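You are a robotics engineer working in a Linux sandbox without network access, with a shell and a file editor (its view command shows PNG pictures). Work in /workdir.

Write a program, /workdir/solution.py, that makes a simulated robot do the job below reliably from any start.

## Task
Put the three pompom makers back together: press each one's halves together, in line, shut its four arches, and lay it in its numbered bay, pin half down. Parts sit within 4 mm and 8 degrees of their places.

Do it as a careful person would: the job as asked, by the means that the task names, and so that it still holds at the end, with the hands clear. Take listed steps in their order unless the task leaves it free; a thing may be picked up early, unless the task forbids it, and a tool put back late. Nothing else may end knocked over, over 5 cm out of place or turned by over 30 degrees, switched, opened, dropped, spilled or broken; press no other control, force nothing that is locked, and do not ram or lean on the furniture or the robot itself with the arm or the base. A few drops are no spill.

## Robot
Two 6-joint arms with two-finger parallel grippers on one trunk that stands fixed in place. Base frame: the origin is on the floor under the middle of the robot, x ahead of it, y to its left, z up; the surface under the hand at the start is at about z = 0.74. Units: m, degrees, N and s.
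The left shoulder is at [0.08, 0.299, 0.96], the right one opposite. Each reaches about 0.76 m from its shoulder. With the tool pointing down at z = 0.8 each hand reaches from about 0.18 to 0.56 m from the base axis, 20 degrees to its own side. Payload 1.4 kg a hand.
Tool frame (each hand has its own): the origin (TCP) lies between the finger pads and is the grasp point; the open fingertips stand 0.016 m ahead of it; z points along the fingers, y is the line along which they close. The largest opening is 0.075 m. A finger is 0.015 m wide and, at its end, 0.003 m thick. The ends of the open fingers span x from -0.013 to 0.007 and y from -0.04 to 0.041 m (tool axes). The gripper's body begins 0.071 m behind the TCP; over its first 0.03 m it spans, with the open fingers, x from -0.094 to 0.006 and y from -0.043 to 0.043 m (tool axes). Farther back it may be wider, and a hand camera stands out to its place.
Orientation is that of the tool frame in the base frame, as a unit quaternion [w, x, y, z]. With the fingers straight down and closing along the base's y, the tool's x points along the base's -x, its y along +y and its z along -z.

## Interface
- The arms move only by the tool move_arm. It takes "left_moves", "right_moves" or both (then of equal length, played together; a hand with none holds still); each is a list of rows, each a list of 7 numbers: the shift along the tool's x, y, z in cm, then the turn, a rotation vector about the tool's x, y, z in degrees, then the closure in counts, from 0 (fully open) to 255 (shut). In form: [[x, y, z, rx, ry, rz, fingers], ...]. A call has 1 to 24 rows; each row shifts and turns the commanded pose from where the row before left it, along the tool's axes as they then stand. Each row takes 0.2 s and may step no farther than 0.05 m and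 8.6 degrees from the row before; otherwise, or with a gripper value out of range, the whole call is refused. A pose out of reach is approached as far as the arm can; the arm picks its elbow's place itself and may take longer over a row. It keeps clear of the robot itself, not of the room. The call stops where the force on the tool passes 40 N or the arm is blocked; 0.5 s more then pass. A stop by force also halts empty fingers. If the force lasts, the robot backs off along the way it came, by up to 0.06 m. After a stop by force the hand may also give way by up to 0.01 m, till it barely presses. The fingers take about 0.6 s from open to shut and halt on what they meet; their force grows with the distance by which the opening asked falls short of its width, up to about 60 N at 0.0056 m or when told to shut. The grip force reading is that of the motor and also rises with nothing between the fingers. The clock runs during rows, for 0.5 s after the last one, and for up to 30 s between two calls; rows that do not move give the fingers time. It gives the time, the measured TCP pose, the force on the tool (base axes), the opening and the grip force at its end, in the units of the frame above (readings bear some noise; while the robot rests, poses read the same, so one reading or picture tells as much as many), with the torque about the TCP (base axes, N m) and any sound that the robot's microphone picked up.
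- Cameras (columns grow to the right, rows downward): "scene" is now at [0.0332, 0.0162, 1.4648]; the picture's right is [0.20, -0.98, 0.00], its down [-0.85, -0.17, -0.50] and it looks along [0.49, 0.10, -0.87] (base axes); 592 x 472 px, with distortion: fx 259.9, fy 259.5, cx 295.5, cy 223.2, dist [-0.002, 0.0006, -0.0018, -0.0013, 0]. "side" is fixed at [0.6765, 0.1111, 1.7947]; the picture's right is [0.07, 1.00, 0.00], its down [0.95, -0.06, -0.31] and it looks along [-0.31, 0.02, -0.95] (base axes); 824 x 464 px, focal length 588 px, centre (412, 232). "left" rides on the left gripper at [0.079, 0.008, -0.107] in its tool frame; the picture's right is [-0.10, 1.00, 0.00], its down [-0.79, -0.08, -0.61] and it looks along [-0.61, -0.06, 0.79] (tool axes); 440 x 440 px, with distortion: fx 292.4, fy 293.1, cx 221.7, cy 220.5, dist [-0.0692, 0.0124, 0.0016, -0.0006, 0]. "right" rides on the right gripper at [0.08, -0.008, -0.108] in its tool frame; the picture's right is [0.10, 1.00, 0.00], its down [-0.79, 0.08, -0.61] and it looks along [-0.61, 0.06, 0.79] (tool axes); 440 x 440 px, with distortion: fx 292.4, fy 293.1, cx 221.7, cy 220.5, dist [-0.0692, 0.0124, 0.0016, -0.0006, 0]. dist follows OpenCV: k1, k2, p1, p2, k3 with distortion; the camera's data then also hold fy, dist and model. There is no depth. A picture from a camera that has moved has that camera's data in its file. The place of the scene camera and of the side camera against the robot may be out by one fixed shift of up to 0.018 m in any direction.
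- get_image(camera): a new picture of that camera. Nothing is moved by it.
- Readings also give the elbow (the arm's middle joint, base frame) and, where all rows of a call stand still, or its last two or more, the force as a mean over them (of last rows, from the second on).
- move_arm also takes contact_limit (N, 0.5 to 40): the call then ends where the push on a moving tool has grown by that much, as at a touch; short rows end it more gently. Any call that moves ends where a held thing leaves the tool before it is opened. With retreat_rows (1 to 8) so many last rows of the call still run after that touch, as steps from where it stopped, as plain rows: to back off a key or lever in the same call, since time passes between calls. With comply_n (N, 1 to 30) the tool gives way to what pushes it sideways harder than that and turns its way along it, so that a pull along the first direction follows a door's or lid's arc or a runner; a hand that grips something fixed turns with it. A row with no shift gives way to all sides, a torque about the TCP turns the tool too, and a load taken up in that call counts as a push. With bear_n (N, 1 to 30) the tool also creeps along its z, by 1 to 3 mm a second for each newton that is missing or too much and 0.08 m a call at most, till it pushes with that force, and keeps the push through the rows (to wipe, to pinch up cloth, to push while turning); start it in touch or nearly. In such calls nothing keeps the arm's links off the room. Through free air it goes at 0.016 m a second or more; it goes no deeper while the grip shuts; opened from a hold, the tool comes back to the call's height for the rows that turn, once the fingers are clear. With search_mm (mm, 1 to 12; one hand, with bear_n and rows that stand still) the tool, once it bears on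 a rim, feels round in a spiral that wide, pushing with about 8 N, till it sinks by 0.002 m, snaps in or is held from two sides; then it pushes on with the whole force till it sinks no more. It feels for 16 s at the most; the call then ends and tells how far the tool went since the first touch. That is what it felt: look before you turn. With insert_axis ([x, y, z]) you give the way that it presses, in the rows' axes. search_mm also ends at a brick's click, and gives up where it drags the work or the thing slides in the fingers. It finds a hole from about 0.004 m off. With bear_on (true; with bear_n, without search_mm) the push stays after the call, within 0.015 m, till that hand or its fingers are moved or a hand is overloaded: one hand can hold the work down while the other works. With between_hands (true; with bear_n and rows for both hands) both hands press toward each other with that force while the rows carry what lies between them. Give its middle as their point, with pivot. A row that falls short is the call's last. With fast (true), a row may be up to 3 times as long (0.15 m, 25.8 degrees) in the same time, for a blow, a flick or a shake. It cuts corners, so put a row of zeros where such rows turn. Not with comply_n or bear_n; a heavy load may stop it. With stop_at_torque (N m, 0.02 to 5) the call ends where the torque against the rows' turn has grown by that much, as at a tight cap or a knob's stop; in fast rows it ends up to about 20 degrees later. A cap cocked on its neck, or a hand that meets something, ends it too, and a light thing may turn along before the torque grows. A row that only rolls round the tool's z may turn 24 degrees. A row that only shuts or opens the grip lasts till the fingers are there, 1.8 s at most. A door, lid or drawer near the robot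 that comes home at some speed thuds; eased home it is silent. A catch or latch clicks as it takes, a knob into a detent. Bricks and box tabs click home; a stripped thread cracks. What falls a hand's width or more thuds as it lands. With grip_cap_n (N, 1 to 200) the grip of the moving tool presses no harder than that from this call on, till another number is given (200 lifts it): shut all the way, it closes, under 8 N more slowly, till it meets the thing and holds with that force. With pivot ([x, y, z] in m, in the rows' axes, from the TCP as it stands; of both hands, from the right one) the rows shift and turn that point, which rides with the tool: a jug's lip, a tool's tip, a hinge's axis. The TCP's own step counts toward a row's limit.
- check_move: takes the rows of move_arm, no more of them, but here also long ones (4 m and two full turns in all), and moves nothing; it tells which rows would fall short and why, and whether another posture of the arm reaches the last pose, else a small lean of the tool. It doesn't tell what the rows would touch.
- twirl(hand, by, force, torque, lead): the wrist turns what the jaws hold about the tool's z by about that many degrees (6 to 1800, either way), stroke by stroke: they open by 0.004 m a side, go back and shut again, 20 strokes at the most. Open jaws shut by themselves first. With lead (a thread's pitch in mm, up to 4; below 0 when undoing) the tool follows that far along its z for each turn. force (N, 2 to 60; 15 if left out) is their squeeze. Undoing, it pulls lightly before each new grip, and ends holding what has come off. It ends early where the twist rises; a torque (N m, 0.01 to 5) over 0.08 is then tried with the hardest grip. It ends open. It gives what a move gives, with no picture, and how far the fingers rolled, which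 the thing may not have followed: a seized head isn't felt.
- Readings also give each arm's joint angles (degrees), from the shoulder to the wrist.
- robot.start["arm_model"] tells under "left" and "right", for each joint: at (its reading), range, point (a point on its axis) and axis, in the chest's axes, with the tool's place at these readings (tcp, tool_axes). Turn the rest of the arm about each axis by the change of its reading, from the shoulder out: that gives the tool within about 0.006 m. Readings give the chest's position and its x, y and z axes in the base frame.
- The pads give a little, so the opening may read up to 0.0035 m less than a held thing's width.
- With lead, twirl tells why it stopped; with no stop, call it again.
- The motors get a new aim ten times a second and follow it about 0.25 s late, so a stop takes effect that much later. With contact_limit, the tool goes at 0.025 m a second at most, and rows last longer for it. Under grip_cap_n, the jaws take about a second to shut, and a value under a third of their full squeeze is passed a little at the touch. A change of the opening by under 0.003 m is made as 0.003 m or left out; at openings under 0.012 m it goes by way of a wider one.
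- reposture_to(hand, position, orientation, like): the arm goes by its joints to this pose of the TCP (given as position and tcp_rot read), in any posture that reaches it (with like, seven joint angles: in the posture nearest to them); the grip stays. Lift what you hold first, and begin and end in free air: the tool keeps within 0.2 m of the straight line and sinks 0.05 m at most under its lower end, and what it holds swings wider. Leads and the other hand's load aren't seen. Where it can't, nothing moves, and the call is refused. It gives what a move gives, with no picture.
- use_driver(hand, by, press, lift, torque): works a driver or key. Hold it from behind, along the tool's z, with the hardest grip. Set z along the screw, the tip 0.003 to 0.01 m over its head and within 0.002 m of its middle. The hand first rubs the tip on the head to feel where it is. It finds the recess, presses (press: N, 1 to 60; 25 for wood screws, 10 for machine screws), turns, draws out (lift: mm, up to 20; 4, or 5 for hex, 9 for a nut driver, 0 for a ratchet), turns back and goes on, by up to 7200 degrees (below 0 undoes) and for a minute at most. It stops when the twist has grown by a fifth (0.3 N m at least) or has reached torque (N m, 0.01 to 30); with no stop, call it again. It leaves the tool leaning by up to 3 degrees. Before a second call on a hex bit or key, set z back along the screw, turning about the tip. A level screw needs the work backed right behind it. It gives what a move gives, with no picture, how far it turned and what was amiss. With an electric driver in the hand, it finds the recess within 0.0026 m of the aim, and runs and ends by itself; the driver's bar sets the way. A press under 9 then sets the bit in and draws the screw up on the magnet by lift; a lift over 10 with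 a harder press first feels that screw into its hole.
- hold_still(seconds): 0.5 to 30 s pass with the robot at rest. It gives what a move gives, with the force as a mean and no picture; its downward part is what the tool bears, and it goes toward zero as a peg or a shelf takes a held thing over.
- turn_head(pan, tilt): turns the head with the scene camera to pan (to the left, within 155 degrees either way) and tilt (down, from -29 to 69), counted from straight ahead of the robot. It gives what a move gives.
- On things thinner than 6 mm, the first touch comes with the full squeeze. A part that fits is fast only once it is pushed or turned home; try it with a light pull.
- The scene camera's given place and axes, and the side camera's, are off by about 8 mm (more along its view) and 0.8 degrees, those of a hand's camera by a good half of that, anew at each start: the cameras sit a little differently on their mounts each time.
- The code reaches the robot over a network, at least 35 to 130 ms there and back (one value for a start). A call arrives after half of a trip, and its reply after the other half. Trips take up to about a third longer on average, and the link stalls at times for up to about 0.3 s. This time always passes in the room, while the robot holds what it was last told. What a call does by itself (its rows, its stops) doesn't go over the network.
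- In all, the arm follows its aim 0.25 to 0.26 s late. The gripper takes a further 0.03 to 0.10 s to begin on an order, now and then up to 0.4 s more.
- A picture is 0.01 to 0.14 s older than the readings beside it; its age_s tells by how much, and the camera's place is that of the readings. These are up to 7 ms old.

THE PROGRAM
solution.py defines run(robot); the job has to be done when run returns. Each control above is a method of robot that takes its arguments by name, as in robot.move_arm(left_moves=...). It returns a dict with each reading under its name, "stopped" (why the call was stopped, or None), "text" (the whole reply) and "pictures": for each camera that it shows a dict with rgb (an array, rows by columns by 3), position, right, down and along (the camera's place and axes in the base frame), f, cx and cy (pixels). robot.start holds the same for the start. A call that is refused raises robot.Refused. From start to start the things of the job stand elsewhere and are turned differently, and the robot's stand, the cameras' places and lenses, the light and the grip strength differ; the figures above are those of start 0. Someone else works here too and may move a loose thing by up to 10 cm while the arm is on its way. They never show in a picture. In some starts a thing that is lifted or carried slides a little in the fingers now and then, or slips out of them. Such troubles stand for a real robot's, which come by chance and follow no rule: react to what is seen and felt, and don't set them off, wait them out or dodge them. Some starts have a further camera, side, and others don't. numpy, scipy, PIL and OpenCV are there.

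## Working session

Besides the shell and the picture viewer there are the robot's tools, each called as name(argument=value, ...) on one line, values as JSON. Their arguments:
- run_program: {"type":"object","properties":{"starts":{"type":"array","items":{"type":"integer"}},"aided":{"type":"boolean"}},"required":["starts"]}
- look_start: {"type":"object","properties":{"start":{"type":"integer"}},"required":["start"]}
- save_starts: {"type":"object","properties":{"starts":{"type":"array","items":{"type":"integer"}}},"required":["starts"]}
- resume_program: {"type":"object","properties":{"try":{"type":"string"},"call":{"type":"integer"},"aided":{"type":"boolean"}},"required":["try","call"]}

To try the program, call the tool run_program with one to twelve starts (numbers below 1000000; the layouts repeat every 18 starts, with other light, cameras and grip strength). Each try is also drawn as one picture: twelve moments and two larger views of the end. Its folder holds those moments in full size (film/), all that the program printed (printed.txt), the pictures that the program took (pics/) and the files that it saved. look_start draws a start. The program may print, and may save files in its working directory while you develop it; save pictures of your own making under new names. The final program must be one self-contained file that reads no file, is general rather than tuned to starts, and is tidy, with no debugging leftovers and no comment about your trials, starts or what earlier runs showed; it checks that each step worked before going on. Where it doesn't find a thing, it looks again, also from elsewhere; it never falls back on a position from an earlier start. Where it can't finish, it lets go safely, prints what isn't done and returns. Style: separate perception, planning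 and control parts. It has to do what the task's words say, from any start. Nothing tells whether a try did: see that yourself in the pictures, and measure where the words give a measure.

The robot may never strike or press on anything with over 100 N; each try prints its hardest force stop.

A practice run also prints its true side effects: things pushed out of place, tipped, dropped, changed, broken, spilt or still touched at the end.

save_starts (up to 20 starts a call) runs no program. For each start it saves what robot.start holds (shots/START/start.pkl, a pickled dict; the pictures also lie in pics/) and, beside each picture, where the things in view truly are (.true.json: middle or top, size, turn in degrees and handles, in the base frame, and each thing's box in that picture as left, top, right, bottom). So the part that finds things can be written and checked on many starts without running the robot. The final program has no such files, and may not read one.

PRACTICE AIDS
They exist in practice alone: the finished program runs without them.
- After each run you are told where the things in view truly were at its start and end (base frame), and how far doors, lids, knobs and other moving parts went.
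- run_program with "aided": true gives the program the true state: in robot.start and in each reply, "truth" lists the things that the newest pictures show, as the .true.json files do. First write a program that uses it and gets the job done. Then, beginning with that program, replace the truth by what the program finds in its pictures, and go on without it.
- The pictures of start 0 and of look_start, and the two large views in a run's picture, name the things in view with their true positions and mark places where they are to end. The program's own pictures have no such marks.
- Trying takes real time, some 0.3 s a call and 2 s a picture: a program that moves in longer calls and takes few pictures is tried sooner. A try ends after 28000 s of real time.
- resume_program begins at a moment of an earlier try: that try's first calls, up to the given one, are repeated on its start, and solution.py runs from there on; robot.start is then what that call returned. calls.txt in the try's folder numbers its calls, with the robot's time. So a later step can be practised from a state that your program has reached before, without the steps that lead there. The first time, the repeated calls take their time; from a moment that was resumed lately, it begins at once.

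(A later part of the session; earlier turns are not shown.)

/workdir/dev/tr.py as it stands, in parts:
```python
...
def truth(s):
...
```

```bash
cd /workdir; cat src/2_fit.py src/3_find.py
```

```text
# =============================================================================================
# Perception: fitting shapes to a picture
# =============================================================================================

OPPONENT = np.float32([[0.33, 0.33, 0.33], [1, 0, -1], [-0.5, 1, -0.5]])
COARSE_TO_FINE = ((6, 6), (3, 6), (2, 4), (1, 10))        # pixel size, iterations
NEAR_TO_FINE = ((3, 4), (2, 3), (1, 10))


def blur(image, sigma):
    return cv2.GaussianBlur(image, (0, 0), sigma)


def camera_pose(picture):
    u, _, v = np.linalg.svd(np.array([picture["right"], picture["down"], picture["along"]], float).T)
    return pose(picture["position"], u @ v)


class View:
    """An undistorted picture with its camera and the pixels that are of use."""

    def __init__(self, picture, camera):
        self.camera = camera
        self.focal = np.array([picture["f"], picture.get("fy", picture["f"])])
        self.centre = np.array([picture["cx"], picture["cy"]])
        lens = np.array([[self.focal[0], 0, self.centre[0]], [0, self.focal[1], self.centre[1]], [0, 0, 1]])
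        self.size = np.array(picture["rgb"].shape[1::-1])
        maps = cv2.initUndistortRectifyMap(lens, np.array(picture.get("dist", [0] * 5), float), None, lens,
                                           tuple(self.size), cv2.CV_32FC1)
        self.image = cv2.remap(np.float32(picture["rgb"]), *maps, cv2.INTER_CUBIC, None, cv2.BORDER_REPLICATE).clip(0, 255)
        self.usable = cv2.remap(np.ones(self.image.shape[:2], np.float32), *maps, cv2.INTER_NEAREST)
        self.fingers = []

    def project(self, points):
        local = apply(inverse(self.camera), points)
        depth = np.maximum(local[..., 2:], 1e-3)
        return local[..., :2] / depth * self.focal + self.centre, depth[..., 0]

    def hide(self, corners):
        """Leaves out whatever lies behind the convex solid with these corners."""
        steps = np.linspace(0, 1, 6)[:, None, None, None]
        pixels, depth = self.project((corners[:, None] * steps + corners * (1 - steps)).reshape(-1, 3))
        if (depth > 0.015).sum() > 2:
            cv2.fillConvexPoly(self.usable, cv2.convexHull(np.int32(pixels[depth > 0.015])), 0)


def rasterise(pixels, depth, width, height):
    """Index of the nearest triangle (-1 for none) and its inverse depth at each pixel."""
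    def spans(first, count):
        return np.arange(count.sum()) - np.repeat(np.cumsum(count) - count - first, count)

    def safe(divisor):
        return np.where(np.abs(divisor) < 1e-9, 1e-9, divisor)

    def whole(values, limit):
        return np.clip(np.ceil(values), 0, limit).astype(int)

    top = whole(pixels[..., 1].min(1), height)
    rows = whole(pixels[..., 1].max(1), height) - top
    face, y = np.repeat(np.arange(len(pixels)), rows), spans(top, rows)
    a = pixels[face]
    b = np.roll(a, 1, 1)
    along = (y[:, None] - a[..., 1]) / safe(b[..., 1] - a[..., 1])
    crossing, x = (along >= 0) & (along <= 1), a[..., 0] + along * (b[..., 0] - a[..., 0])
    left = whole(np.where(crossing, x, 1e9).min(1), width)
    count = np.maximum(whole(np.where(crossing, x, -1e9).max(1), width) - left, 0)
    corners = np.dstack([pixels, 1 / depth])
    normal = np.cross(corners[:, 1] - corners[:, 0], corners[:, 2] - corners[:, 0])
    slope = -normal[:, :2] / safe(normal[:, 2:])
    offset = corners[:, 0, 2] - (slope * pixels[:, 0]).sum(1)
    x = spans(left, count)
    nearness = np.repeat(offset[face] + slope[face, 1] * y, count) + np.repeat(slope[face, 0], count) * x
    keys = (np.clip(nearness, 0, 1e3) * 1e5).astype(np.int64) << 16 | np.repeat(face + 1, count)
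    buffer = np.zeros(width * height, np.int64)
    np.maximum.at(buffer, np.repeat(y * width, count) + x, keys)
    buffer = buffer.reshape(height, width)
    return (buffer & 65535) - 1, (buffer >> 16) * 1e-5


class Patch:
    """The part of a view around some bodies, at a given pixel size."""

    def __init__(self, view, bodies, scale):
        pixels, depth = view.project(np.concatenate([body.faces()[:, 0] for body in bodies]))
        pixels, margin = pixels[depth > 0.02], 10 + 4 * scale
        if not len(pixels):
            raise Setback("the thing is behind the camera")
        self.view, self.scale = view, scale
        self.corner = np.clip(pixels.min(0) - margin, 0, view.size).astype(int)
        self.width, self.height = (np.clip(pixels.max(0) + margin, 0, view.size).astype(int) - self.corner) // scale
        if min(self.width, self.height) < 4:
            raise Setback("the thing is out of view")
        window = np.s_[self.corner[1]:self.corner[1] + self.height * scale, self.corner[0]:self.corner[0] + self.width * scale]
        self.image = blur(self.shrink(view.image[window]), 0.55 if scale == 1 else 0.9)
        self.usable = self.shrink(view.usable[window])
        self.softness = 0.8 if scale == 1 else 1.0

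    def shrink(self, image):
        return cv2.resize(image, (self.width, self.height), interpolation=cv2.INTER_AREA)


class Rendering:
    """Bodies drawn into a patch at twice its resolution, in the colours that the patch shows there."""

    def __init__(self, patch, bodies):
        self.patch, self.bodies = patch, bodies
        self._draw()
        self._paint()

    def _draw(self):
        patch, view = self.patch, self.patch.view
        faces = np.concatenate([body.faces() for body in self.bodies])
        normals = np.cross(faces[:, 1] - faces[:, 0], faces[:, 2] - faces[:, 0])
        pixels, depth = view.project(faces)
        facing = np.flatnonzero(((normals * (faces[:, 0] - view.camera[:3, 3])).sum(1) < -1e-14) & (depth.min(1) > 0.02))
        samples = (pixels[facing] - patch.corner + 0.5) * 2 / patch.scale - 0.5
        ids, self.nearness = rasterise(samples, depth[facing], 2 * patch.width, 2 * patch.height)
        shown = np.bincount(ids.ravel() + 1, minlength=len(facing) + 1)[1:] > 0
        if shown.sum() < 10:
            raise Setback("the thing is out of view")
        self.ids = np.r_[0, np.cumsum(shown)][ids + 1]
        shown = facing[shown]
        self.centres = faces[shown].mean(1)
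        self.normals = normals[shown] / np.linalg.norm(normals[shown], axis=1)[:, None]
        self.owner = np.repeat(np.arange(len(self.bodies)), [len(body.mesh.faces) for body in self.bodies])[shown]
        self.material = np.concatenate([body.mesh.material for body in self.bodies])[shown]
        self.link = np.concatenate([body.mesh.link for body in self.bodies])[shown]

    def _paint(self):
        """Faces of one material that lie near each other and face the same way share their colour."""
        patch, fine = self.patch, self.patch.scale == 1
        cover = blur(patch.shrink(np.float32(self.ids > 0)), patch.softness)
        bare, reach = ((cover < 0.04) * patch.usable)[..., None], 2.0 if fine else 5.0
        self.background = ((blur(patch.image * bare, reach) + 0.003 * blur(patch.image * bare, 10) + 1e-6 * patch.image.mean((0, 1)))
                           / (blur(bare, reach) + 0.003 * blur(bare, 10) + 1e-6)[..., None])
        rows, columns = np.nonzero(self.ids)
        face, pixel = self.ids[rows, columns] - 1, rows // 2 * patch.width + columns // 2
        gather = sparse.csr_matrix((patch.usable.ravel()[pixel] + np.float32(1e-4), (face, pixel)),
                                   shape=(len(self.centres), patch.width * patch.height))
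        traits = np.float32(np.c_[self.normals / (0.3 if fine else 0.8), (self.centres - self.centres.mean(0)) / (0.015 if fine else 0.06)])
        kinds = self.material + 8 * self.owner
        share = []
        for kind in np.unique(kinds):
            own = np.flatnonzero(kinds == kind)
            norm = (traits[own] ** 2).sum(1) / 2
            likeness = np.exp(traits[own] @ traits[own].T - norm[:, None] - norm) + 1e-4
            share.append((own, likeness / (likeness @ np.asarray(gather[own].sum(1)))))
        self.colours, residual = np.zeros((len(self.centres) + 1, 3), np.float32), patch.image
        for _ in range(3):
            sums = gather @ residual.reshape(-1, 3)
            for own, weights in share:
                self.colours[own + 1] = (self.colours[own + 1] + weights @ sums[own]).clip(0, 255)
            self.image = blur(patch.shrink(self.colours[self.ids]), patch.softness) + (1 - cover)[..., None] * self.background
            residual = patch.image - self.image

    def zone(self, owners, material=None):
        """How far each usable pixel is covered by these bodies."""
        chosen = np.isin(self.owner, owners) & (True if material is None else self.material == material)
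        return self.patch.shrink(np.float32(np.r_[False, chosen][self.ids])) * self.patch.usable

    def sensitivity(self, count):
        """Change of each pixel's opponent colours with each freedom of the first bodies."""
        patch, view = self.patch, self.patch.view
        rates = []
        for index, body in enumerate(self.bodies[:count]):
            rates.append(body.motion(self.centres, self.link) * (self.owner == index)[:, None, None])
        rates = np.concatenate(rates, 1) @ view.camera[:3, :3]
        local = apply(inverse(view.camera), self.centres)[:, None]
        flow = np.float32((rates[..., :2] - rates[..., 2:] * local[..., :2] / local[..., 2:]) / local[..., 2:] * view.focal / patch.scale)
        total = 0
        for axis, (down, right) in enumerate(((0, 1), (1, 0))):
            y, x = np.nonzero(self.ids[:2 * patch.height - down, :2 * patch.width - right] != self.ids[down:, right:])
            a, b, behind = self.ids[y, x], self.ids[y + down, x + right], self.background[y // 2, x // 2]
            step = np.where(a[:, None] > 0, self.colours[a], behind) - np.where(b[:, None] > 0, self.colours[b], behind)
            front = np.where(self.nearness[y, x] > self.nearness[y + down, x + right], a, b) - 1
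            change = flow[front, :, axis, None] * (step @ OPPONENT.T)[:, None] / 4
            pixel = np.r_[y // 2 * patch.width + x // 2, (y + down) // 2 * patch.width + (x + right) // 2]
            spread = sparse.csr_matrix((np.ones(len(pixel), np.float32), (pixel, np.tile(np.arange(len(a)), 2))),
                                       shape=(patch.width * patch.height, len(a)))
            total = total + spread @ change.reshape(len(a), flow.shape[1] * 3)
        total = blur(total.reshape(patch.height, patch.width, -1), patch.softness)
        return total.reshape(patch.width * patch.height, -1, 3), flow

    def agreement(self, owner):
        """Share of the picture's fine structure around a body that the rendering explains, and the pixels that took part."""
        near = (blur(self.zone([owner]), 1.5) > 0.08) & (blur(self.patch.usable, 1.5) > 0.9)
        seen, drawn = (((image - blur(image, 2.5)) @ OPPONENT.T)[near] for image in (blur(self.patch.image, 0.7), blur(self.image, 0.7)))
        return float((seen * drawn).sum() / np.sqrt((seen ** 2).sum() * (drawn ** 2).sum() + 1e-9)), int(near.sum())


@dataclass
class Fit:
    body: Body
    covariance: np.ndarray
    agreement: float
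    pixels: int


def freedom(body, shift_by=0.015, turn_by=0.08, swing_by=0.2):
    return np.r_[[shift_by] * 3, [turn_by] * 3, [swing_by] * len(body.angles)]


def fit_bodies(view, guesses, still=(), stages=COARSE_TO_FINE, freedoms=None):
    """Moves the guessed bodies, as far as their freedoms allow, till their rendering matches the view."""
    freedoms = freedoms or [freedom(body) for body in guesses]
    stiffness, ends = np.concatenate(freedoms) ** -2.0, np.cumsum([len(f) for f in freedoms])
    bodies = list(guesses)
    for scale, iterations in stages:
        patch = Patch(view, bodies, scale)
        for _ in range(iterations):
            drawn = Rendering(patch, bodies + list(still) + view.fingers)
            slopes, flow = drawn.sensitivity(len(bodies))
            residual = (patch.image - drawn.image) @ OPPONENT.T
            if scale == 1:
                residual -= 0.8 * blur(residual, 4)
            active = np.flatnonzero(blur(drawn.zone(range(len(bodies))), 1.3) * patch.usable > 0.02)
            if len(active) < 20:
                raise Setback("the thing is hidden")
            gain = 1 / (blur(np.maximum(patch.image, drawn.image).mean(2), 2).ravel()[active] + 40)
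            misfit = ((residual.reshape(-1, 3)[active] * gain[:, None]) ** 2).sum(1)
            noise = np.percentile(misfit, 75) + 1e-6
            weight = gain * np.sqrt(patch.usable.ravel()[active] / (1 + misfit / (noise * (6 if scale == 1 else 20))) / (10 * noise))
            rows = np.float64(slopes[active] * weight[:, None, None]).transpose(1, 0, 2).reshape(len(stiffness), -1)
            strayed = np.concatenate([body.change_from(guess) for body, guess in zip(bodies, guesses)])
            covariance = np.linalg.inv(rows @ rows.T + np.diag(stiffness))
            step = 1.4 * covariance @ (rows @ (residual.reshape(-1, 3)[active] * weight[:, None]).ravel() - stiffness * strayed)
            bodies = [body.changed(change) for body, change in zip(bodies, np.split(step, ends))]
            moved = np.linalg.norm(np.einsum("fpa,p->fa", flow, step), axis=1)[drawn.owner < len(bodies)]
            if np.sqrt(np.mean(moved ** 2)) < (0.03 if scale == 1 else 0.06):
                break
    return [Fit(body, covariance[end - len(free):end, end - len(free):end], *drawn.agreement(index))
            for index, (body, free, end) in enumerate(zip(bodies, freedoms, ends))]


# =============================================================================================
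# Perception: finding things by their colour and outline
# =============================================================================================

CELL = 2 * MM
YAW_STEP = 5 * DEG
ARCH_COLOUR = {38: "white", 48: "teal", 58: "blue"}


def ramp(values, start, end):
    return np.clip((values - start) / (end - start), 0, 1).astype(np.float32)


def stencil(outlines, yaw, reach):
    """The area of these flat polygons, turned by yaw, on a grid of cells around their origin."""
    cells = int(reach / CELL)
    mask = np.zeros((2 * cells + 1, 2 * cells + 1), np.uint8)
    for outline in (outlines @ rotation((0, 0, yaw))[:2, :2].T / CELL + cells)[..., ::-1]:
        cv2.fillConvexPoly(mask, np.int32(outline * 16), 1, shift=4)
    return mask


def contrast_kernel(mask):
    """Mean inside the mask less the mean in a band around it."""
    away = cv2.distanceTransform(1 - mask, cv2.DIST_L2, 3)
    band = (away > 1.5) & (away < 6)
    return np.float32(mask / mask.sum() - band / band.sum())


@lru_cache(None)
def part_kernels(size):
    """Kernels for the hub at each yaw and for an arch, about its hinge, at each direction."""
    mesh = part_mesh(size, "pin")
    upward = np.cross(mesh.faces[:, 1] - mesh.faces[:, 0], mesh.faces[:, 2] - mesh.faces[:, 0])[:, 2] > 1e-10
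    hub, arch = mesh.faces[upward & (mesh.link == 0), :, :2], mesh.faces[upward & (mesh.link == 1), :, :2] - mesh.hinges[0, :2]
    reach = hinge_reach(size)
    return ([contrast_kernel(stencil(hub, yaw, reach + 0.02)) for yaw in np.arange(0, np.pi, YAW_STEP)],
            [contrast_kernel(stencil(arch, yaw, 2 * reach + 0.025)) for yaw in np.arange(0, 2 * np.pi, YAW_STEP)])


def rectangle(x, y, half_x, half_y):
    return np.array([[[x - half_x, y - half_y], [x + half_x, y - half_y], [x + half_x, y + half_y], [x - half_x, y + half_y]]])


class TopView:
    """A view laid flat at the height of the parts, as evidence for each colour."""

    def __init__(self, view, low, high, height=BOARD_TOP + 0.012):
        self.low = np.array(low, float)
        xs, ys = (np.arange(a, b, CELL) for a, b in zip(low, high))
        self.points = np.stack(np.meshgrid(xs, ys, [height], indexing="ij"), -1)[:, :, 0]
        pixels, depth = view.project(self.points)
        pixels = np.float32(pixels.clip(-9, 9999))
        softened = blur(view.image, max(0.3, 0.4 * CELL * view.focal[0] / max(np.median(depth), 0.1)))
        colour = cv2.remap(softened, pixels, None, cv2.INTER_LINEAR) + 8
        self.seen = cv2.remap(view.usable, pixels, None, cv2.INTER_NEAREST) * (depth > 0.02)
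        self.colours = self._classify(np.log(colour))

    def _classify(self, log):
        """Colours are judged against the brown board around them, so the light does not matter."""
        traits = np.dstack([log[..., 1] - log[..., 0], log[..., 2] - log[..., 1], log.mean(2)])
        brown = (self.seen > 0) & (traits[..., 0] < -0.1) & (traits[..., 1] < -0.05)
        if brown.sum() < 200:
            raise Setback("the board is not in view")
        usual = np.median(traits[brown], 0)
        bare = np.float32(brown & (np.abs(traits - usual) < (0.11, 0.11, 0.7)).all(2))
        green, blue, light = np.moveaxis(traits - (blur(traits * bare[..., None], 12) + 0.02 * usual) / (blur(bare, 12) + 0.02)[..., None], 2, 0)
        colours = {"blue": ramp(blue, 0.35, 0.7), "wood": ramp(-blue, 0.05, 0.18)}
        colours["teal"] = ramp(green, 0.4, 0.75) * (1 - colours["blue"])
        plain = ramp(green + blue, 0.12, 0.32) * (1 - colours["blue"]) * (1 - colours["teal"])
        colours["white"], colours["grey"] = plain * ramp(light, -0.05, 0.3), plain * ramp(light, 0.3, 0.05)
        return {name: np.float32(evidence * self.seen) for name, evidence in colours.items()}

    def _response(self, colour, kernel):
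        return cv2.filter2D(self.colours[colour], -1, kernel, borderType=cv2.BORDER_CONSTANT)

    def _peaks(self, score, count):
        score = score.copy()
        for _ in range(count):
            cell = np.unravel_index(np.argmax(score), score.shape)
            yield float(score[cell]), cell
            cv2.circle(score, (int(cell[1]), int(cell[0])), int(0.04 / CELL), -9, -1)

    def find_parts(self, size, count=1, openings=(WIDE_OPEN,), allowed=True):
        """The best places for a half or maker: (score, x, y, yaw, arch angles)."""
        hubs, arches = part_kernels(size)
        margin = int(hinge_reach(size) / CELL) + 2
        arches = [np.pad(self._response(ARCH_COLOUR[size], kernel), margin) for kernel in arches]
        rows, columns = self.seen.shape

        def swings(index, end, cells=np.s_[:, :]):
            row, column = np.rint(polar(hinge_reach(size) / CELL, index * YAW_STEP + end * np.pi)).astype(int) + margin
            directions = np.rint(index + (np.array(openings) + end * np.pi) / YAW_STEP).astype(int) % len(arches)
            return np.array([arches[d][row:row + rows, column:column + columns][cells] for d in directions])

        scores = []
        for index, kernel in enumerate(hubs):
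            first, second = swings(index, 0).max(0), swings(index, 1).max(0)
            scores.append((self._response("grey", kernel) + first + second + np.minimum(first, second)) / 4)
        found = []
        for score, cell in self._peaks(np.where(allowed, np.max(scores, 0), -9), count):
            index = int(np.argmax([layer[cell] for layer in scores]))
            angles = [openings[np.argmax(swings(index, end, cell))] for end in (0, 1)]
            found.append((score, *self.points[cell][:2], index * YAW_STEP, angles))
        return found

    def find_holder(self):
        """The best place for the holder, by its wood and its three labels: (score, x, y, yaw)."""
        shapes = [("wood", rectangle(0, 0, 0.069, 0.107), 1 / 2)]
        shapes += [(ARCH_COLOUR[size], rectangle(-0.0565, BAY_PLACE[size][1], 0.009, 0.018), 1 / 6) for size in SIZES]
        best = []
        for yaw in np.arange(-np.pi, np.pi, YAW_STEP):
            score = sum(weight * self._response(colour, contrast_kernel(stencil(outline, yaw, 0.145))) for colour, outline, weight in shapes)
            (score, cell), = self._peaks(score, 1)
            best.append((score, *self.points[cell][:2], yaw))
        return max(best)
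```

```bash
cd /workdir; cat src/4_calib.py dev/base.py dev/build.py dev/tr.py dev/mont.py
```

```text
# =============================================================================================
# Calibration: where the hands and their cameras truly are
# =============================================================================================

MOVING_JOINTS = [0, 1, 3, 4, 5, 6]
EASY_POSTURE = np.array([0, 20, 90, 60, 90, 0]) * DEG


class ArmModel:
    """Kinematics of one arm, as read and as corrected by the errors estimated so far."""

    OFFSETS, GAINS, BASE, CAMERA = slice(0, 6), slice(6, 12), slice(12, 18), slice(18, 24)
    SPREAD = np.r_[np.array([1.5, 2, 2, 4, 2.5, 2.5]) * DEG, [0.002, 0.008, 0.008, 0.01, 0.005, 0.003],
                   [0.015] * 3, [0.5 * DEG] * 3, [0.005] * 3, [0.5 * DEG] * 3]

    def __init__(self, start, side):
        model = start["arm_model"][side]
        chest = pose(start["chest position"], np.array(start["chest axes"]).T)
        self.rest = np.array(model["at"])[MOVING_JOINTS] * DEG
        self.limits = np.array(model["range"])[MOVING_JOINTS] * DEG
        self.points = apply(chest, np.array(model["point"])[MOVING_JOINTS])
        self.axes = np.array(model["axis"])[MOVING_JOINTS] @ chest[:3, :3].T
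        self.axes /= np.linalg.norm(self.axes, axis=1)[:, None]
        self.tool_at_rest = chest @ pose(model["tcp"], Rotation.from_matrix(np.array(model["tool_axes"]).T).as_matrix())
        self.errors = np.zeros(len(self.SPREAD))
        self.given_mount = np.eye(4)

    def forward(self, joints, true=True):
        """Pose of the tool and its rates of change with the joints."""
        errors = self.errors * true
        chain = displaced(pose(self.points[0]), errors[self.BASE]) @ pose(-self.points[0])
        swings = joints - self.rest + errors[self.OFFSETS] + errors[self.GAINS] * (joints - EASY_POSTURE)
        axes, points = np.empty((6, 3)), np.empty((6, 3))
        for i, (axis, point) in enumerate(zip(self.axes, self.points)):
            axes[i], points[i] = chain[:3, :3] @ axis, apply(chain, point)
            swing = rotation(axis * swings[i])
            chain = chain @ pose(point - swing @ point, swing)
        tool = chain @ self.tool_at_rest
        return tool, np.r_[np.cross(axes, tool[:3, 3] - points).T, axes.T]

    def tool(self, joints, true=True):
        return self.forward(joints, true)[0]

    def solve(self, goal, seed, true=True):
        """Joints for a tool pose, or None where it is out of reach."""
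        joints = np.array(seed, float)
        for _ in range(25):
            tool, rates = self.forward(joints, true)
            error = difference(tool, goal)
            if np.abs(error).max() < 2e-5:
                return joints
            step = np.linalg.solve(rates.T @ rates + 1e-5 * np.eye(6), rates.T @ error)
            joints = np.clip(joints + step * min(1, 0.5 / np.abs(step).max()), *self.limits.T)
        return None

    def ease(self, joints):
        """How far the joints are from their limits and the elbow from stretched."""
        return min(np.min(joints - self.limits[:, 0]), np.min(self.limits[:, 1] - joints), (joints[2] - 25 * DEG) / 2)

    def mount(self):
        return displaced(self.given_mount, self.errors[self.CAMERA])

    def camera(self, joints):
        return self.tool(joints) @ self.mount()

    def sensitivity(self, joints, point):
        """How a point fixed to the camera shifts and turns with each error."""
        def about(centre):
            return np.block([[np.eye(3), np.cross(np.eye(3), point - centre).T], [np.zeros((3, 3)), np.eye(3)]])

        tool, rates = self.forward(joints)
        rates = about(tool[:3, 3]) @ rates
        return np.c_[rates, rates * (joints - EASY_POSTURE), about(self.points[0]),
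                     about(apply(tool, self.mount()[:3, 3])) @ np.kron(np.eye(2), tool[:3, :3])]


class Calibration:
    """Kalman filter over both arms' errors and the poses of things that lie still on the board."""

    PLAY = np.r_[[0.6 * MM] * 3, 0.4 * DEG, 0.4 * DEG, 0.3 * DEG]
    LYING = np.array([0.05, 0.05, 0.5 * MM, 0.25 * DEG, 0.25 * DEG, 0.5])
    GATE = 25

    def __init__(self, arms):
        self.arms, self.landmarks = list(arms), {}
        self.covariance = np.diag(np.tile(ArmModel.SPREAD, len(self.arms)) ** 2)

    def _arm_slot(self, arm):
        return self.arms.index(arm) * len(arm.SPREAD) + np.arange(len(arm.SPREAD))

    def _landmark_slot(self, name):
        return len(self.arms) * len(ArmModel.SPREAD) + 6 * list(self.landmarks).index(name) + np.arange(6)

    def forget(self, name):
        if name in self.landmarks:
            slot = self._landmark_slot(name)
            self.covariance = np.delete(np.delete(self.covariance, slot, 0), slot, 1)
            del self.landmarks[name]

    def _update(self, measure, noise):
        """Iterated update; measure() gives the misfit and its rates of change with the state."""
        errors, landmarks = [arm.errors for arm in self.arms], dict(self.landmarks)

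        def settle(change):
            for arm, before in zip(self.arms, errors):
                arm.errors = before + change[self._arm_slot(arm)]
            for name, before in landmarks.items():
                self.landmarks[name] = displaced(before, change[self._landmark_slot(name)])

        change = np.zeros(len(self.covariance))
        for _ in range(3):
            misfit, rates = measure()
            surprise = misfit - rates @ change
            weight = np.linalg.inv(rates @ self.covariance @ rates.T + noise)
            gain = self.covariance @ rates.T @ weight
            change = -gain @ surprise
            settle(change)
        if surprise @ weight @ surprise > self.GATE:
            settle(0 * change)
            return False
        self.covariance = self.covariance - gain @ rates @ self.covariance
        self.covariance = (self.covariance + self.covariance.T) / 2
        return True

    def see_fingers(self, arm, tip_in_camera):
        """Takes in where the camera sees the point between the fingertips."""
        def measure():
            mount = arm.mount()
            rates = np.zeros((3, len(self.covariance)))
            rates[:, self._arm_slot(arm)[arm.CAMERA]] = np.c_[np.eye(3), np.cross(np.eye(3), mount[:3, :3] @ tip_in_camera).T]
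            return apply(mount, tip_in_camera) - (0, 0, TIP), rates

        return self._update(measure, np.eye(3) * (0.4 * MM) ** 2)

    def see_lying(self, arm, joints, name, in_camera, covariance, height):
        """Takes in a sighting of a thing that should lie level with its origin at this height; gives its pose."""
        def measure():
            seen = arm.camera(joints) @ in_camera
            rates = np.zeros((6, len(self.covariance)))
            rates[:, self._arm_slot(arm)] = arm.sensitivity(joints, seen[:3, 3])
            rates[:, self._landmark_slot(name)] = -np.eye(6)
            return difference(self.landmarks[name], seen), rates

        slot = self._arm_slot(arm)
        self.covariance[slot, slot] += (0.01 * arm.SPREAD) ** 2
        noise = 2 * covariance[:6, :6] + np.diag(self.PLAY ** 2)
        if name not in self.landmarks or not self._update(measure, noise):
            self.forget(name)
            seen = arm.camera(joints) @ in_camera
            self.landmarks[name] = level(*seen[:2, 3], height, yaw_of(seen))
            self.covariance = np.pad(self.covariance, (0, 6))
            self.covariance[-6:, -6:] = np.diag(self.LYING ** 2)
            if not self._update(measure, noise):
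                self.forget(name)
        return arm.camera(joints) @ in_camera

import numpy as np, cv2, pickle, time, os, sys
from scipy.spatial.transform import Rotation as Rot
np.set_printoptions(precision=4, suppress=True, linewidth=160)
def qmat(q): return Rot.from_quat([q[1],q[2],q[3],q[0]]).as_matrix()
def Rz(d): return Rot.from_euler('z',d,degrees=True).as_matrix()
def Ry(d): return Rot.from_euler('y',d,degrees=True).as_matrix()
def Rx(d): return Rot.from_euler('x',d,degrees=True).as_matrix()
DOWN=np.diag([-1.,1,-1])
def down(yaw=0,pitch=0,roll=0): return Rz(yaw)@DOWN@Ry(pitch)@Rx(roll)
class Arm:
    def __init__(s,robot,side):
        s.r=robot; s.side=side; s.last=robot.start
        s.p=np.array(robot.start[side+'_position']); s.R=qmat(robot.start[side+'_tcp_rot']); s.g=0
    def meas(s,rep=None):
        rep=rep or s.last
        return np.array(rep[s.side+'_position']), qmat(rep[s.side+'_tcp_rot'])
    def rows(s,p,R,g=None,step=0.04,ang=8,n=None):
        g=s.g if g is None else g
        rv=Rot.from_matrix(s.R.T@R).as_rotvec(degrees=True)
        n=n or max(1,int(np.ceil(max(np.linalg.norm(p-s.p)/step,np.linalg.norm(rv)/ang))))
        out=[];Rc=s.R
        for i in range(n):
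            d=Rc.T@(np.array(p)-s.p)/n*100
            out.append([*map(float,d),*map(float,rv/n),g])
            Rc=Rc@Rot.from_rotvec(rv/n,degrees=True).as_matrix()
        s.p=np.array(p,float);s.R=R;s.g=g
        return out
    def go(s,p=None,R=None,g=None,step=0.04,n=None,extra=0,**kw):
        p=s.p if p is None else np.array(p,float); R=s.R if R is None else R
        rows=s.rows(p,R,g,step,n=n)+[[0,0,0,0,0,0,s.g]]*extra
        for i in range(0,len(rows),24):
            s.last=s.r.move_arm(**{s.side+'_moves':rows[i:i+24]},**kw)
        mp,mR=s.meas()
        print(s.side,'cmd',s.p,'err mm',(mp-s.p)*1000,'rot err',Rot.from_matrix(mR@s.R.T).as_rotvec(degrees=True),'F',s.last[s.side+'_contact_force'],'gap',s.last[s.side+'_finger_gap'],s.last['stopped'],'t',s.last['clock'],list(s.last.get('pictures',{})))
        return s.last
class Rec:
    """Records every call and reply for offline study."""
    def __init__(s,robot):
        s._r=robot; s.start=robot.start; s.Refused=robot.Refused; s.log=[('start',{},robot.start)]
    def __getattr__(s,name):
        f=getattr(s._r,name)
        def call(**kw):
            rep=f(**kw); s.log.append((name,kw,rep)); return rep
        return call
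    def save(s): pickle.dump(s.log,open('log.pkl','wb'))
def cam_look(side,target,dist,Rm,tz=0.05):
    cam=np.array([0.080,0.008 if side=='left' else -0.008,-0.107])
    d=np.array([-0.08,-cam[1],0.107+tz]); d/=np.linalg.norm(d)
    return np.array(target)-Rm@(cam+d*dist)
def G(gap): return int(np.clip(round(255*(1-gap/0.075)),0,255))
def path_rows(a,poses,g=None):
    rows=[]
    for p,R in poses: rows+=a.rows(p,R,g,n=1)
    return rows
import glob
open('/workdir/dev/pom.py','w').write(''.join(open(f).read() for f in sorted(glob.glob('/workdir/src/*.py'))).rstrip()+'\n')
import json,numpy as np
def truth(s):
    T={}
    for c in ('scene','side','left','right'):
        try:
            for t in json.load(open(f'/workdir/shots/{s%18}/pics/000_{c}.true.json'))['things']: T[(t['name'],tuple(t.get('size',())))]=t
        except FileNotFoundError: pass
    out={}
    for (k,sz),t in T.items():
        if 'half' in k: out[(int(round(sz[0]*1000-31)),k.split()[0])]=(*t['centre'][:2],np.radians(t['yaw']))
        if k=='work board': out['board']=t['centre'][:2]
    return out
import cv2, sys, numpy as np, glob, os
def mont(files,out,cols=3,s=1.5,box=None,flip=False):
    ims=[]
    for f in files:
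        im=cv2.imread(f) if isinstance(f,str) else f
        if box: im=im[box[1]:box[3],box[0]:box[2]]
        if flip: im=im[::-1,::-1]
        im=cv2.resize(im,None,fx=s,fy=s,interpolation=cv2.INTER_CUBIC)
        if isinstance(f,str): cv2.putText(im,os.path.basename(f)[:-4],(5,18),0,0.6,(0,255,255),1)
        ims.append(im)
    h=max(i.shape[0] for i in ims); w=max(i.shape[1] for i in ims)
    ims=[np.pad(i,((0,h-i.shape[0]),(0,w-i.shape[1]),(0,0))) for i in ims]
    while len(ims)%cols: ims.append(np.zeros_like(ims[0]))
    cv2.imwrite(out,np.vstack([np.hstack(ims[i:i+cols]) for i in range(0,len(ims),cols)]))
if __name__=='__main__':
    import argparse
    ap=argparse.ArgumentParser(); ap.add_argument('files',nargs='+'); ap.add_argument('-o',default='tmp/m.png'); ap.add_argument('-c',type=int,default=3); ap.add_argument('-s',type=float,default=1.5); ap.add_argument('-b'); ap.add_argument('-f',action='store_true')
    a=ap.parse_args()
    mont(a.files,a.o,a.c,a.s,list(map(int,a.b.split(','))) if a.b else None,a.f)
```

View /workdir/start0/pics/000_scene.png

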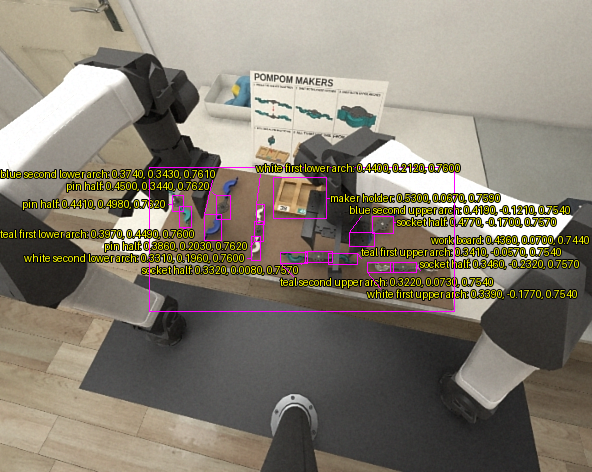

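View /workdir/start0/pics/000_side.png

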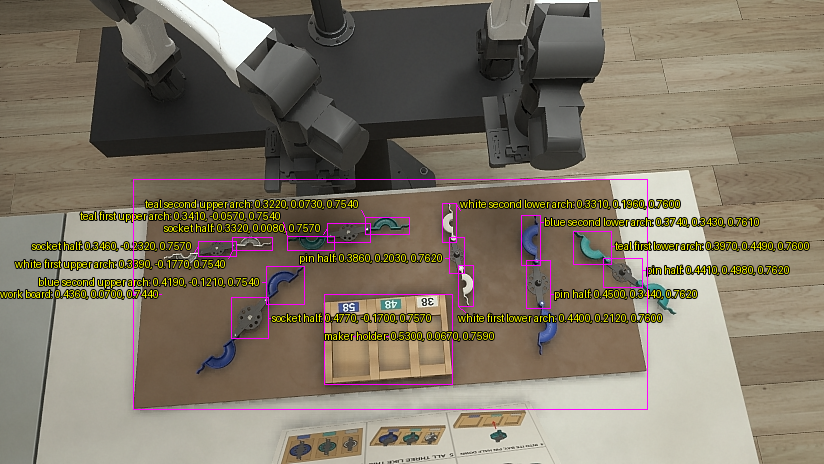

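```bash
cd /workdir; python - <<'E'
import sys,json;sys.path.insert(0,'dev')
import numpy as np
from tr import truth
for s in range(18):
    t=truth(s)
    print(s,'board',np.round(t.get('board',[0,0]),3),' | '.join(f"{k[0]}{k[1][0]} {v[0]:.2f},{v[1]:.2f},{np.degrees(v[2]):.0f}" for k,v in sorted((k,v) for k,v in t.items() if k!='board')))
print(json.dumps(json.load(open('shots/0/pics/000_side.true.json')))[:3500])
E
ls runs/007_start4 runs/007_start4/pics | head -60; cat runs/007_start4/calls.txt | head -20
```

```text
0 board [0.436 0.07 ] 38p 0.39,0.20,8 | 38s 0.35,-0.23,98 | 48p 0.44,0.50,-133 | 48s 0.33,0.01,-83 | 58p 0.45,0.34,-1 | 58s 0.48,-0.17,-42
1 board [ 0.436 -0.08 ] 38p 0.37,0.06,-167 | 38s 0.35,-0.15,143 | 48p 0.40,0.37,7 | 48s 0.40,-0.30,-159 | 58p 0.40,0.18,32 | 58s 0.39,-0.46,-145
2 board [ 0.386 -0.08 ] 38p 0.37,0.12,16 | 38s 0.38,-0.53,125 | 48p 0.41,0.30,18 | 48s 0.30,-0.11,-121 | 58p 0.39,0.21,174 | 58s 0.34,-0.37,8
3 board [0 0] 38p 0.44,0.08,83 | 38s 0.54,-0.36,-174 | 48p 0.60,0.45,-135 | 48s 0.45,-0.09,157 | 58p 0.48,0.33,-38 | 58s 0.51,-0.26,149
4 board [ 0.436 -0.08 ] 38p 0.33,0.14,-43 | 38s 0.39,-0.43,7 | 48p 0.41,0.34,136 | 48s 0.33,-0.05,69 | 58p 0.35,0.24,126 | 58s 0.43,-0.31,-158
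5 board [0.386 0.02 ] 38p 0.28,0.13,125 | 38s 0.44,-0.37,157 | 48p 0.38,0.45,154 | 48s 0.41,-0.15,-10 | 58p 0.42,0.33,-16 | 58s 0.34,-0.26,177
6 board [ 0.436 -0.08 ] 38p 0.39,0.07,-18 | 38s 0.35,-0.47,-79 | 48p 0.36,0.35,-88 | 48s 0.47,-0.24,-14 | 58p 0.50,0.24,97 | 58s 0.51,-0.34,-7
7 board [ 0.436 -0.08 ] 38p 0.37,0.16,-124 | 38s 0.43,-0.48,-99 | 48p 0.33,0.31,102 | 48s 0.36,-0.26,29 | 58p 0.50,0.29,-106 | 58s 0.42,-0.34,4
8 board [0 0] 38p 0.58,0.29,-13 | 38s 0.52,-0.57,-60 | 48p 0.60,0.18,168 | 48s 0.48,-0.22,107 | 58p 0.52,0.08,-166 | 58s 0.56,-0.47,-28
9 board [0 0] 38p 0.34,0.12,-137 | 38s 0.43,-0.41,41 | 48p 0.34,0.40,42 | 48s 0.41,-0.01,103 | 58p 0.48,0.20,116 | 58s 0.44,-0.30,24
10 board [ 0.436 -0.03 ] 38p 0.43,0.13,-1 | 38s 0.35,-0.38,165 | 48p 0.43,0.36,11 | 48s 0.32,-0.04,57 | 58p 0.49,0.22,136 | 58s 0.42,-0.29,4
11 board [ 0.486 -0.13 ] 38p 0.40,-0.05,-7 | 38s 0.49,-0.56,-102 | 48p 0.43,0.22,-149 | 48s 0.45,-0.24,130 | 58p 0.47,0.13,6 | 58s 0.42,-0.46,-84
12 board [0.536 0.02 ] 38p 0.47,0.09,-120 | 38s 0.49,-0.41,22 | 48p 0.56,0.47,35 | 48s 0.46,-0.34,-179 | 58p 0.48,0.27,-120 | 58s 0.61,-0.24,19
13 board [ 0.486 -0.08 ] 38p 0.40,0.04,73 | 38s 0.40,-0.49,-144 | 48p 0.46,0.34,-24 | 48s 0.44,-0.13,-73 | 58p 0.54,0.22,-171 | 58s 0.52,-0.41,-57
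14 board [0.536 0.02 ] 38p 0.45,0.17,-129 | 38s 0.53,-0.42,93 | 48p 0.58,0.38,11 | 48s 0.57,-0.15,-172 | 58p 0.52,0.28,6 | 58s 0.58,-0.24,-169
15 board [0 0] 38p 0.48,0.02,95 | 38s 0.54,-0.46,162 | 48p 0.56,0.39,154 | 48s 0.49,-0.22,16 | 58p 0.50,0.28,-161 | 58s 0.52,-0.29,4
16 board [0.436 0.07 ] 38p 0.36,0.11,-23 | 38s 0.48,-0.33,-163 | 48p 0.38,0.52,-148 | 48s 0.34,-0.09,-121 | 58p 0.39,0.23,-174 | 58s 0.48,-0.23,17
17 board [ 0.536 -0.13 ] 38p 0.47,-0.03,146 | 38s 0.47,-0.53,-157 | 48p 0.58,0.27,176 | 48s 0.48,-0.20,110 | 58p 0.52,0.13,6 | 58s 0.54,-0.38,36
{"time_s": 0.0, "things": [{"name": "pin half", "centre": [0.386, 0.203, 0.762], "size": [0.069, 0.028, 0.026], "yaw": 8.0, "tilt": 0, "foot_top_z": [0.749, 0.775], "box": [449, 237, 464, 273]}, {"name": "pin half", "centre": [0.441, 0.498, 0.762], "size": [0.079, 0.035, 0.026], "yaw": -133.0, "tilt": 0, "foot_top_z": [0.749, 0.775], "box": [603, 258, 642, 287]}, {"name": "pin half", "centre": [0.45, 0.344, 0.762], "size": [0.089, 0.043, 0.026], "yaw": -1.0, "tilt": 0, "foot_top_z": [0.749, 0.775], "box": [526, 260, 550, 308]}, {"name": "socket half", "centre": [0.346, -0.232, 0.757], "size": [0.069, 0.028, 0.016], "yaw": 98.0, "tilt": 0, "foot_top_z": [0.749, 0.765], "box": [198, 241, 236, 256]}, {"name": "socket half", "centre": [0.332, 0.008, 0.757], "size": [0.079, 0.035, 0.016], "yaw": -83.0, "tilt": 0, "foot_top_z": [0.749, 0.765], "box": [327, 223, 370, 242]}, {"name": "socket half", "centre": [0.477, -0.17, 0.757], "size": [0.089, 0.043, 0.016], "yaw": -42.0, "tilt": 0, "foot_top_z": [0.749, 0.765], "box": [231, 297, 268, 338]}, {"name": "teal first upper arch", "centre": [0.341, -0.057, 0.754], "handles": [[0.354, -0.073, 0.754]], "moves": "turns", "axis": [0.0, 0.0, 1.0], "pivot": [0.336, -0.026, 0.754],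 "now": 168.0, "shut_open": [0.0, 180.0], "box": [287, 236, 334, 250]}, {"name": "teal second upper arch", "centre": [0.322, 0.073, 0.754], "handles": [[0.309, 0.089, 0.754]], "moves": "turns", "axis": [0.0, 0.0, 1.0], "pivot": [0.328, 0.042, 0.754], "now": 170.0, "shut_open": [0.0, 180.0], "box": [365, 217, 409, 234]}, {"name": "white first upper arch", "centre": [0.339, -0.177, 0.754], "handles": [[0.329, -0.163, 0.754]], "moves": "turns", "axis": [0.0, 0.0, 1.0], "pivot": [0.342, -0.203, 0.754], "now": 166.0, "shut_open": [0.0, 180.0], "box": [232, 237, 272, 250]}, {"name": "blue second upper arch", "centre": [0.419, -0.121, 0.754], "handles": [[0.395, -0.116, 0.754]], "moves": "turns", "axis": [0.0, 0.0, 1.0], "pivot": [0.448, -0.144, 0.754], "now": 169.0, "shut_open": [0.0, 180.0], "box": [266, 266, 304, 304]}, {"name": "work board", "centre": [0.436, 0.07, 0.744], "size": [0.88, 0.36, 0.009], "yaw": -90.0, "tilt": 0, "foot_top_z": [0.74, 0.749], "box": [133, 179, 647, 409]}, {"name": "white second lower arch", "centre": [0.331, 0.196, 0.76], "handles": [[0.317, 0.185, 0.76]], "moves": "turns", "axis": [0.0, 0.0, 1.0], "pivot": [0.357, 0.199, 0.76], "now": 168.0, "shut_open": [0.0, 180.0], "box": [442, 203, 456, 242]}, {"name": "blue second lower arch", "centre": [0.374, 0.343, 0.761], "handles": [[0.353, 0.33, 0.76]], "moves": "turns", "axis": [0.0, 0.0, 1.0], "pivot": [0.411, 0.345, 0.76], "now": 170.0, "shut_open": [0.0, 180.0], "box": [521, 215, 540, 265]}, {"name": "white first lower arch", "centre": [0.44, 0.212, 0.76], "handles": [[0.453, 0.224, 0.76]], "moves": "turns", "axis": [0.0, 0.0, 1.0], "pivot": [0.415, 0.207, 0.76], "now": 172.0, "shut_open": [0.0, 180.0], "box": [458, 265, 473, 306]}, {"name": "teal first lower arch", "centre": [0.397, 0.449, 0.76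], "handles": [[0.393, 0.429, 0.761]], "moves": "turns", "axis": [0.0, 0.0, 1.0], "pivot": [0.418, 0.473, 0.76], "now": 170.0, "shut_open": [0.0, 180.0], "box": [573, 231, 611, 264]}, {"name": "maker holder", "centre": [0.53, 0.067, 0.759], "size": [0.214, 0.138, 0.021], "yaw": -90.0, "tilt": 0, "foot_top_z": [0.749, 0.77], "box": [324, 294, 452, 384]}]}
runs/007_start4:
calls.txt
film
film.png
log.pkl
meta.pkl
pics
printed.txt
solution.py

runs/007_start4/pics:
000_left.json
000_left.png
000_right.json
000_right.png
000_scene.json
000_scene.png
000_side.json
000_side.png
005_left.json
005_left.png
007_left.json
007_left.png
010_left.json
010_left.png
012_left.json
012_left.png
016_left.json
016_left.png
018_left.json
018_left.png
022_left.json
022_left.png
024_left.json
024_left.png
026_left.json
026_left.png
029_left.json
029_left.png
035_left.json
035_left.png
037_left.json
037_left.png
041_left.json
041_left.png
043_left.json
043_left.png
045_left.json
045_left.png
048_left.json
048_left.png
051_left.json
051_left.png
055_left.json
055_left.png
059_left.json
059_left.png
061_left.json
061_left.png
064_left.json
1 2.6 s move_arm
2 3.4 s move_arm
3 6.9 s move_arm
4 7.0 s get_image
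5 9.9 s move_arm
6 10.0 s get_image
7 13.1 s move_arm
8 13.2 s get_image
9 15.9 s move_arm
10 16.0 s get_image
11 16.8 s move_arm
12 21.9 s move_arm
13 22.0 s get_image
14 24.8 s move_arm
15 24.8 s get_image
16 25.6 s move_arm
17 28.9 s move_arm
18 29.0 s get_image
19 30.9 s move_arm
20 31.0 s get_image
```

```bash
cd /workdir; ls runs/00[2-68]*/pics/*.png | grep -v 000_ | head -80; cat runs/008_start0/solution.py | head -70
```

```text
runs/002_start0/pics/002_left.png
runs/002_start0/pics/004_left.png
runs/002_start0/pics/007_left.png
runs/002_start0/pics/009_left.png
runs/002_start0/pics/011_left.png
runs/002_start0/pics/014_left.png
runs/002_start0/pics/017_right.png
runs/002_start0/pics/020_right.png
runs/002_start0/pics/022_right.png
runs/002_start0/pics/024_right.png
runs/002_start0/pics/027_right.png
runs/002_start0/pics/029_right.png
runs/002_start0/pics/031_right.png
runs/002_start0/pics/033_right.png
runs/002_start0/pics/036_right.png
runs/003_start0/pics/002_right.png
runs/003_start0/pics/004_right.png
runs/003_start0/pics/007_right.png
runs/003_start0/pics/009_right.png
runs/003_start0/pics/011_right.png
runs/003_start0/pics/015_right.png
runs/003_start0/pics/018_left.png
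runs/003_start0/pics/020_left.png
runs/003_start0/pics/022_left.png
runs/003_start0/pics/024_left.png
runs/003_start0/pics/025_scene.png
runs/003_start0/pics/027_left.png
runs/003_start0/pics/029_left.png
runs/004_start0/pics/002_left.png
runs/004_start0/pics/004_left.png
runs/004_start0/pics/006_left.png
runs/004_start0/pics/009_left.png
runs/004_start0/pics/024_left.png
runs/004_start0/pics/026_left.png
runs/004_start0/pics/028_left.png
runs/004_start0/pics/030_left.png
runs/004_start0/pics/033_left.png
runs/008_start0/pics/003_left.png
runs/008_start0/pics/006_left.png
runs/008_start0/pics/007_side.png
runs/008_start0/pics/009_left.png
runs/008_start0/pics/010_side.png
runs/008_start0/pics/012_left.png
runs/008_start0/pics/013_side.png
runs/008_start0/pics/016_left.png
runs/008_start0/pics/017_side.png
runs/008_start0/pics/019_left.png
runs/008_start0/pics/020_side.png
runs/008_start0/pics/022_left.png
runs/008_start0/pics/023_side.png
runs/008_start0/pics/026_left.png
runs/008_start0/pics/027_side.png
runs/008_start0/pics/029_left.png
runs/008_start0/pics/030_side.png
runs/008_start0/pics/032_left.png
runs/008_start0/pics/033_side.png
runs/008_start0/pics/036_left.png
runs/008_start0/pics/037_side.png
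runs/008_start0/pics/039_left.png
runs/008_start0/pics/040_side.png
import sys; sys.path.insert(0,'/workdir/dev')
from base import *
from kin import *
def run(robot):
    robot=Rec(robot)
    try: go(robot)
    finally: robot.save()
def go(robot):
    L=Arm(robot,'left'); R=Arm(robot,'right')
    def show():
        rep=robot.get_image(camera='side')
        print([(t['name'],t['centre'],t.get('yaw',t.get('now'))) for t in rep['truth'] if 'blue' in t['name'] and 'lower' in t['name'] or t['name']=='pin half' and t['size'][0]>0.085])
    piv=np.array([0.411,0.345,0.769])
    pt=lambda a,r=0.05: piv+r*np.array([np.cos(np.radians(a)),np.sin(np.radians(a)),0])
    Rm=down(0,-10)
    L.go(pt(220)+[0,0,0.04],Rm,255)
    L.go(pt(220)+[0,0,-0.003],step=0.01); robot.get_image(camera='left')
    for a in range(205,60,-15):
        L.go(pt(a),step=0.004); robot.get_image(camera='left'); show()
    L.go(L.p+[0,0,0.08],g=0); robot.get_image(camera='left'); show()
```

```bash
cd /workdir; python dev/mont.py runs/002_start0/pics/0{02,04,09,11,17,20,27,31,36}_*.png -o tmp/m.png -c 3 -s 1.1 -f; python dev/mont.py runs/008_start0/pics/0{03,06,16,26,36,39}_left.png -o tmp/m2.png -c 3 -s 1.1 -f; tail -30 runs/008_start0/printed.txt | cut -c1-260
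```

```text
left cmd [0.3727 0.3129 0.809 ] err mm [ 3.2022 -2.5606  5.1   ] rot err [ 0.0842 -0.9078  0.3526] F [-1.7, -0.8, 1.5] gap 0.0 None t 2.0 []
left cmd [0.3727 0.3129 0.766 ] err mm [ 3.5022 -1.1606  5.5   ] rot err [ 0.0842 -0.6689  0.3523] F [0.0, 0.7, 2.4] gap 0.0 None t 3.6 []
left cmd [0.3657 0.3239 0.769 ] err mm [ 2.0154 -0.4691 -1.2   ] rot err [ 0.3526  0.2442 -0.0842] F [2.5, -0.2, 0.2] gap 0.0 None t 5.2 []
[('pin half', [0.45, 0.345, 0.762], -3.0), ('blue second lower arch', [0.374, 0.345, 0.761], 169.9), ('blue first lower arch', [0.526, 0.343, 0.761], 168.0)]
left cmd [0.3618 0.3363 0.769 ] err mm [ 0.7404 -3.0176 -1.9   ] rot err [-0.3423  0.4822 -0.0299] F [2.3, -1.1, -0.4] gap 0.0 None t 6.9 []
[('pin half', [0.449, 0.346, 0.762], -8.0), ('blue second lower arch', [0.374, 0.354, 0.761], 169.7), ('blue first lower arch', [0.525, 0.337, 0.761], 168.0)]
left cmd [0.3612 0.3494 0.769 ] err mm [ 0.4097 -8.0578 -2.2   ] rot err [-1.3604  0.3585 -0.2341] F [1.2, -1.9, -0.4] gap 0.0 None t 8.7 []
[('pin half', [0.449, 0.347, 0.762], -13.0), ('blue second lower arch', [0.375, 0.361, 0.761], 169.6), ('blue first lower arch', [0.524, 0.333, 0.761], 168.0)]
left cmd [0.364  0.3621 0.769 ] err mm [-0.5154 -3.401  -0.6   ] rot err [-0.665  -0.2125 -0.2882] F [-1.7, -1.4, 0.7] gap 0.0 None t 10.4 []
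[('pin half', [0.45, 0.351, 0.762], -23.0), ('blue second lower arch', [0.379, 0.378, 0.761], 169.5), ('blue first lower arch', [0.521, 0.323, 0.761], 168.0)]
left cmd [0.37   0.3737 0.769 ] err mm [ 0.5576 -2.6788  1.6   ] rot err [-0.2183 -0.5548 -0.1341] F [-2.9, -1.0, 0.9] gap 0.0 None t 12.1 []
[('pin half', [0.453, 0.354, 0.762], -30.0), ('blue second lower arch', [0.386, 0.389, 0.761], 169.5), ('blue first lower arch', [0.519, 0.317, 0.761], 168.0)]
left cmd [0.3789 0.3833 0.769 ] err mm [-0.5606 -2.6022  1.3   ] rot err [-0.1141 -0.4407 -0.01  ] F [-2.9, -1.2, 1.2] gap 0.0 None t 13.9 []
[('pin half', [0.456, 0.358, 0.762], -36.0), ('blue second lower arch', [0.393, 0.4, 0.761], 170.3), ('blue first lower arch', [0.519, 0.316, 0.761], 168.0)]
left cmd [0.3899 0.3903 0.769 ] err mm [ 0.6309 -1.1154  1.3   ] rot err [ 0.1241 -0.5548 -0.1041] F [-2.0, -1.0, 0.8] gap 0.0 None t 15.6 []
[('pin half', [0.461, 0.362, 0.762], -41.0), ('blue second lower arch', [0.401, 0.408, 0.761], 171.3), ('blue first lower arch', [0.519, 0.314, 0.761], 168.0)]
left cmd [0.4023 0.3942 0.769 ] err mm [ 1.1824 -0.8404  1.1   ] rot err [ 0.1241 -0.5548 -0.1041] F [-3.6, -1.2, 0.6] gap 0.0 None t 17.3 []
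[('pin half', [0.463, 0.365, 0.762], -43.0), ('blue second lower arch', [0.404, 0.413, 0.761], 172.2), ('blue first lower arch', [0.52, 0.315, 0.761], 168.0)]
left cmd [0.4154 0.3948 0.769 ] err mm [0.9422 0.8903 1.7   ] rot err [ 0.1341 -0.5548 -0.2183] F [-2.8, -0.9, 1.1] gap 0.0 None t 19.0 []
[('pin half', [0.465, 0.367, 0.762], -44.0), ('blue second lower arch', [0.407, 0.416, 0.761], 173.1), ('blue first lower arch', [0.521, 0.316, 0.761], 168.0)]
left cmd [0.4281 0.392  0.769 ] err mm [0.399  2.0154 2.1   ] rot err [ 0.1441 -0.5548 -0.3324] F [-4.5, 0.3, 1.1] gap 0.0 None t 20.7 []
[('pin half', [0.474, 0.367, 0.762], -44.0), ('blue second lower arch', [0.416, 0.415, 0.761], 174.0), ('blue first lower arch', [0.531, 0.316, 0.761], 168.0)]
left cmd [0.4281 0.392  0.849 ] err mm [-2.101   2.2154 -5.8   ] rot err [-0.2482  0.8247  0.2083] F [-3.9, -1.8, -1.5] gap 0.0749 None t 22.1 []
[('pin half', [0.469, 0.381, 0.762], -53.0), ('blue second lower arch', [0.419, 0.438, 0.761], 174.2), ('blue first lower arch', [0.516, 0.321, 0.761], 168.0)]
```

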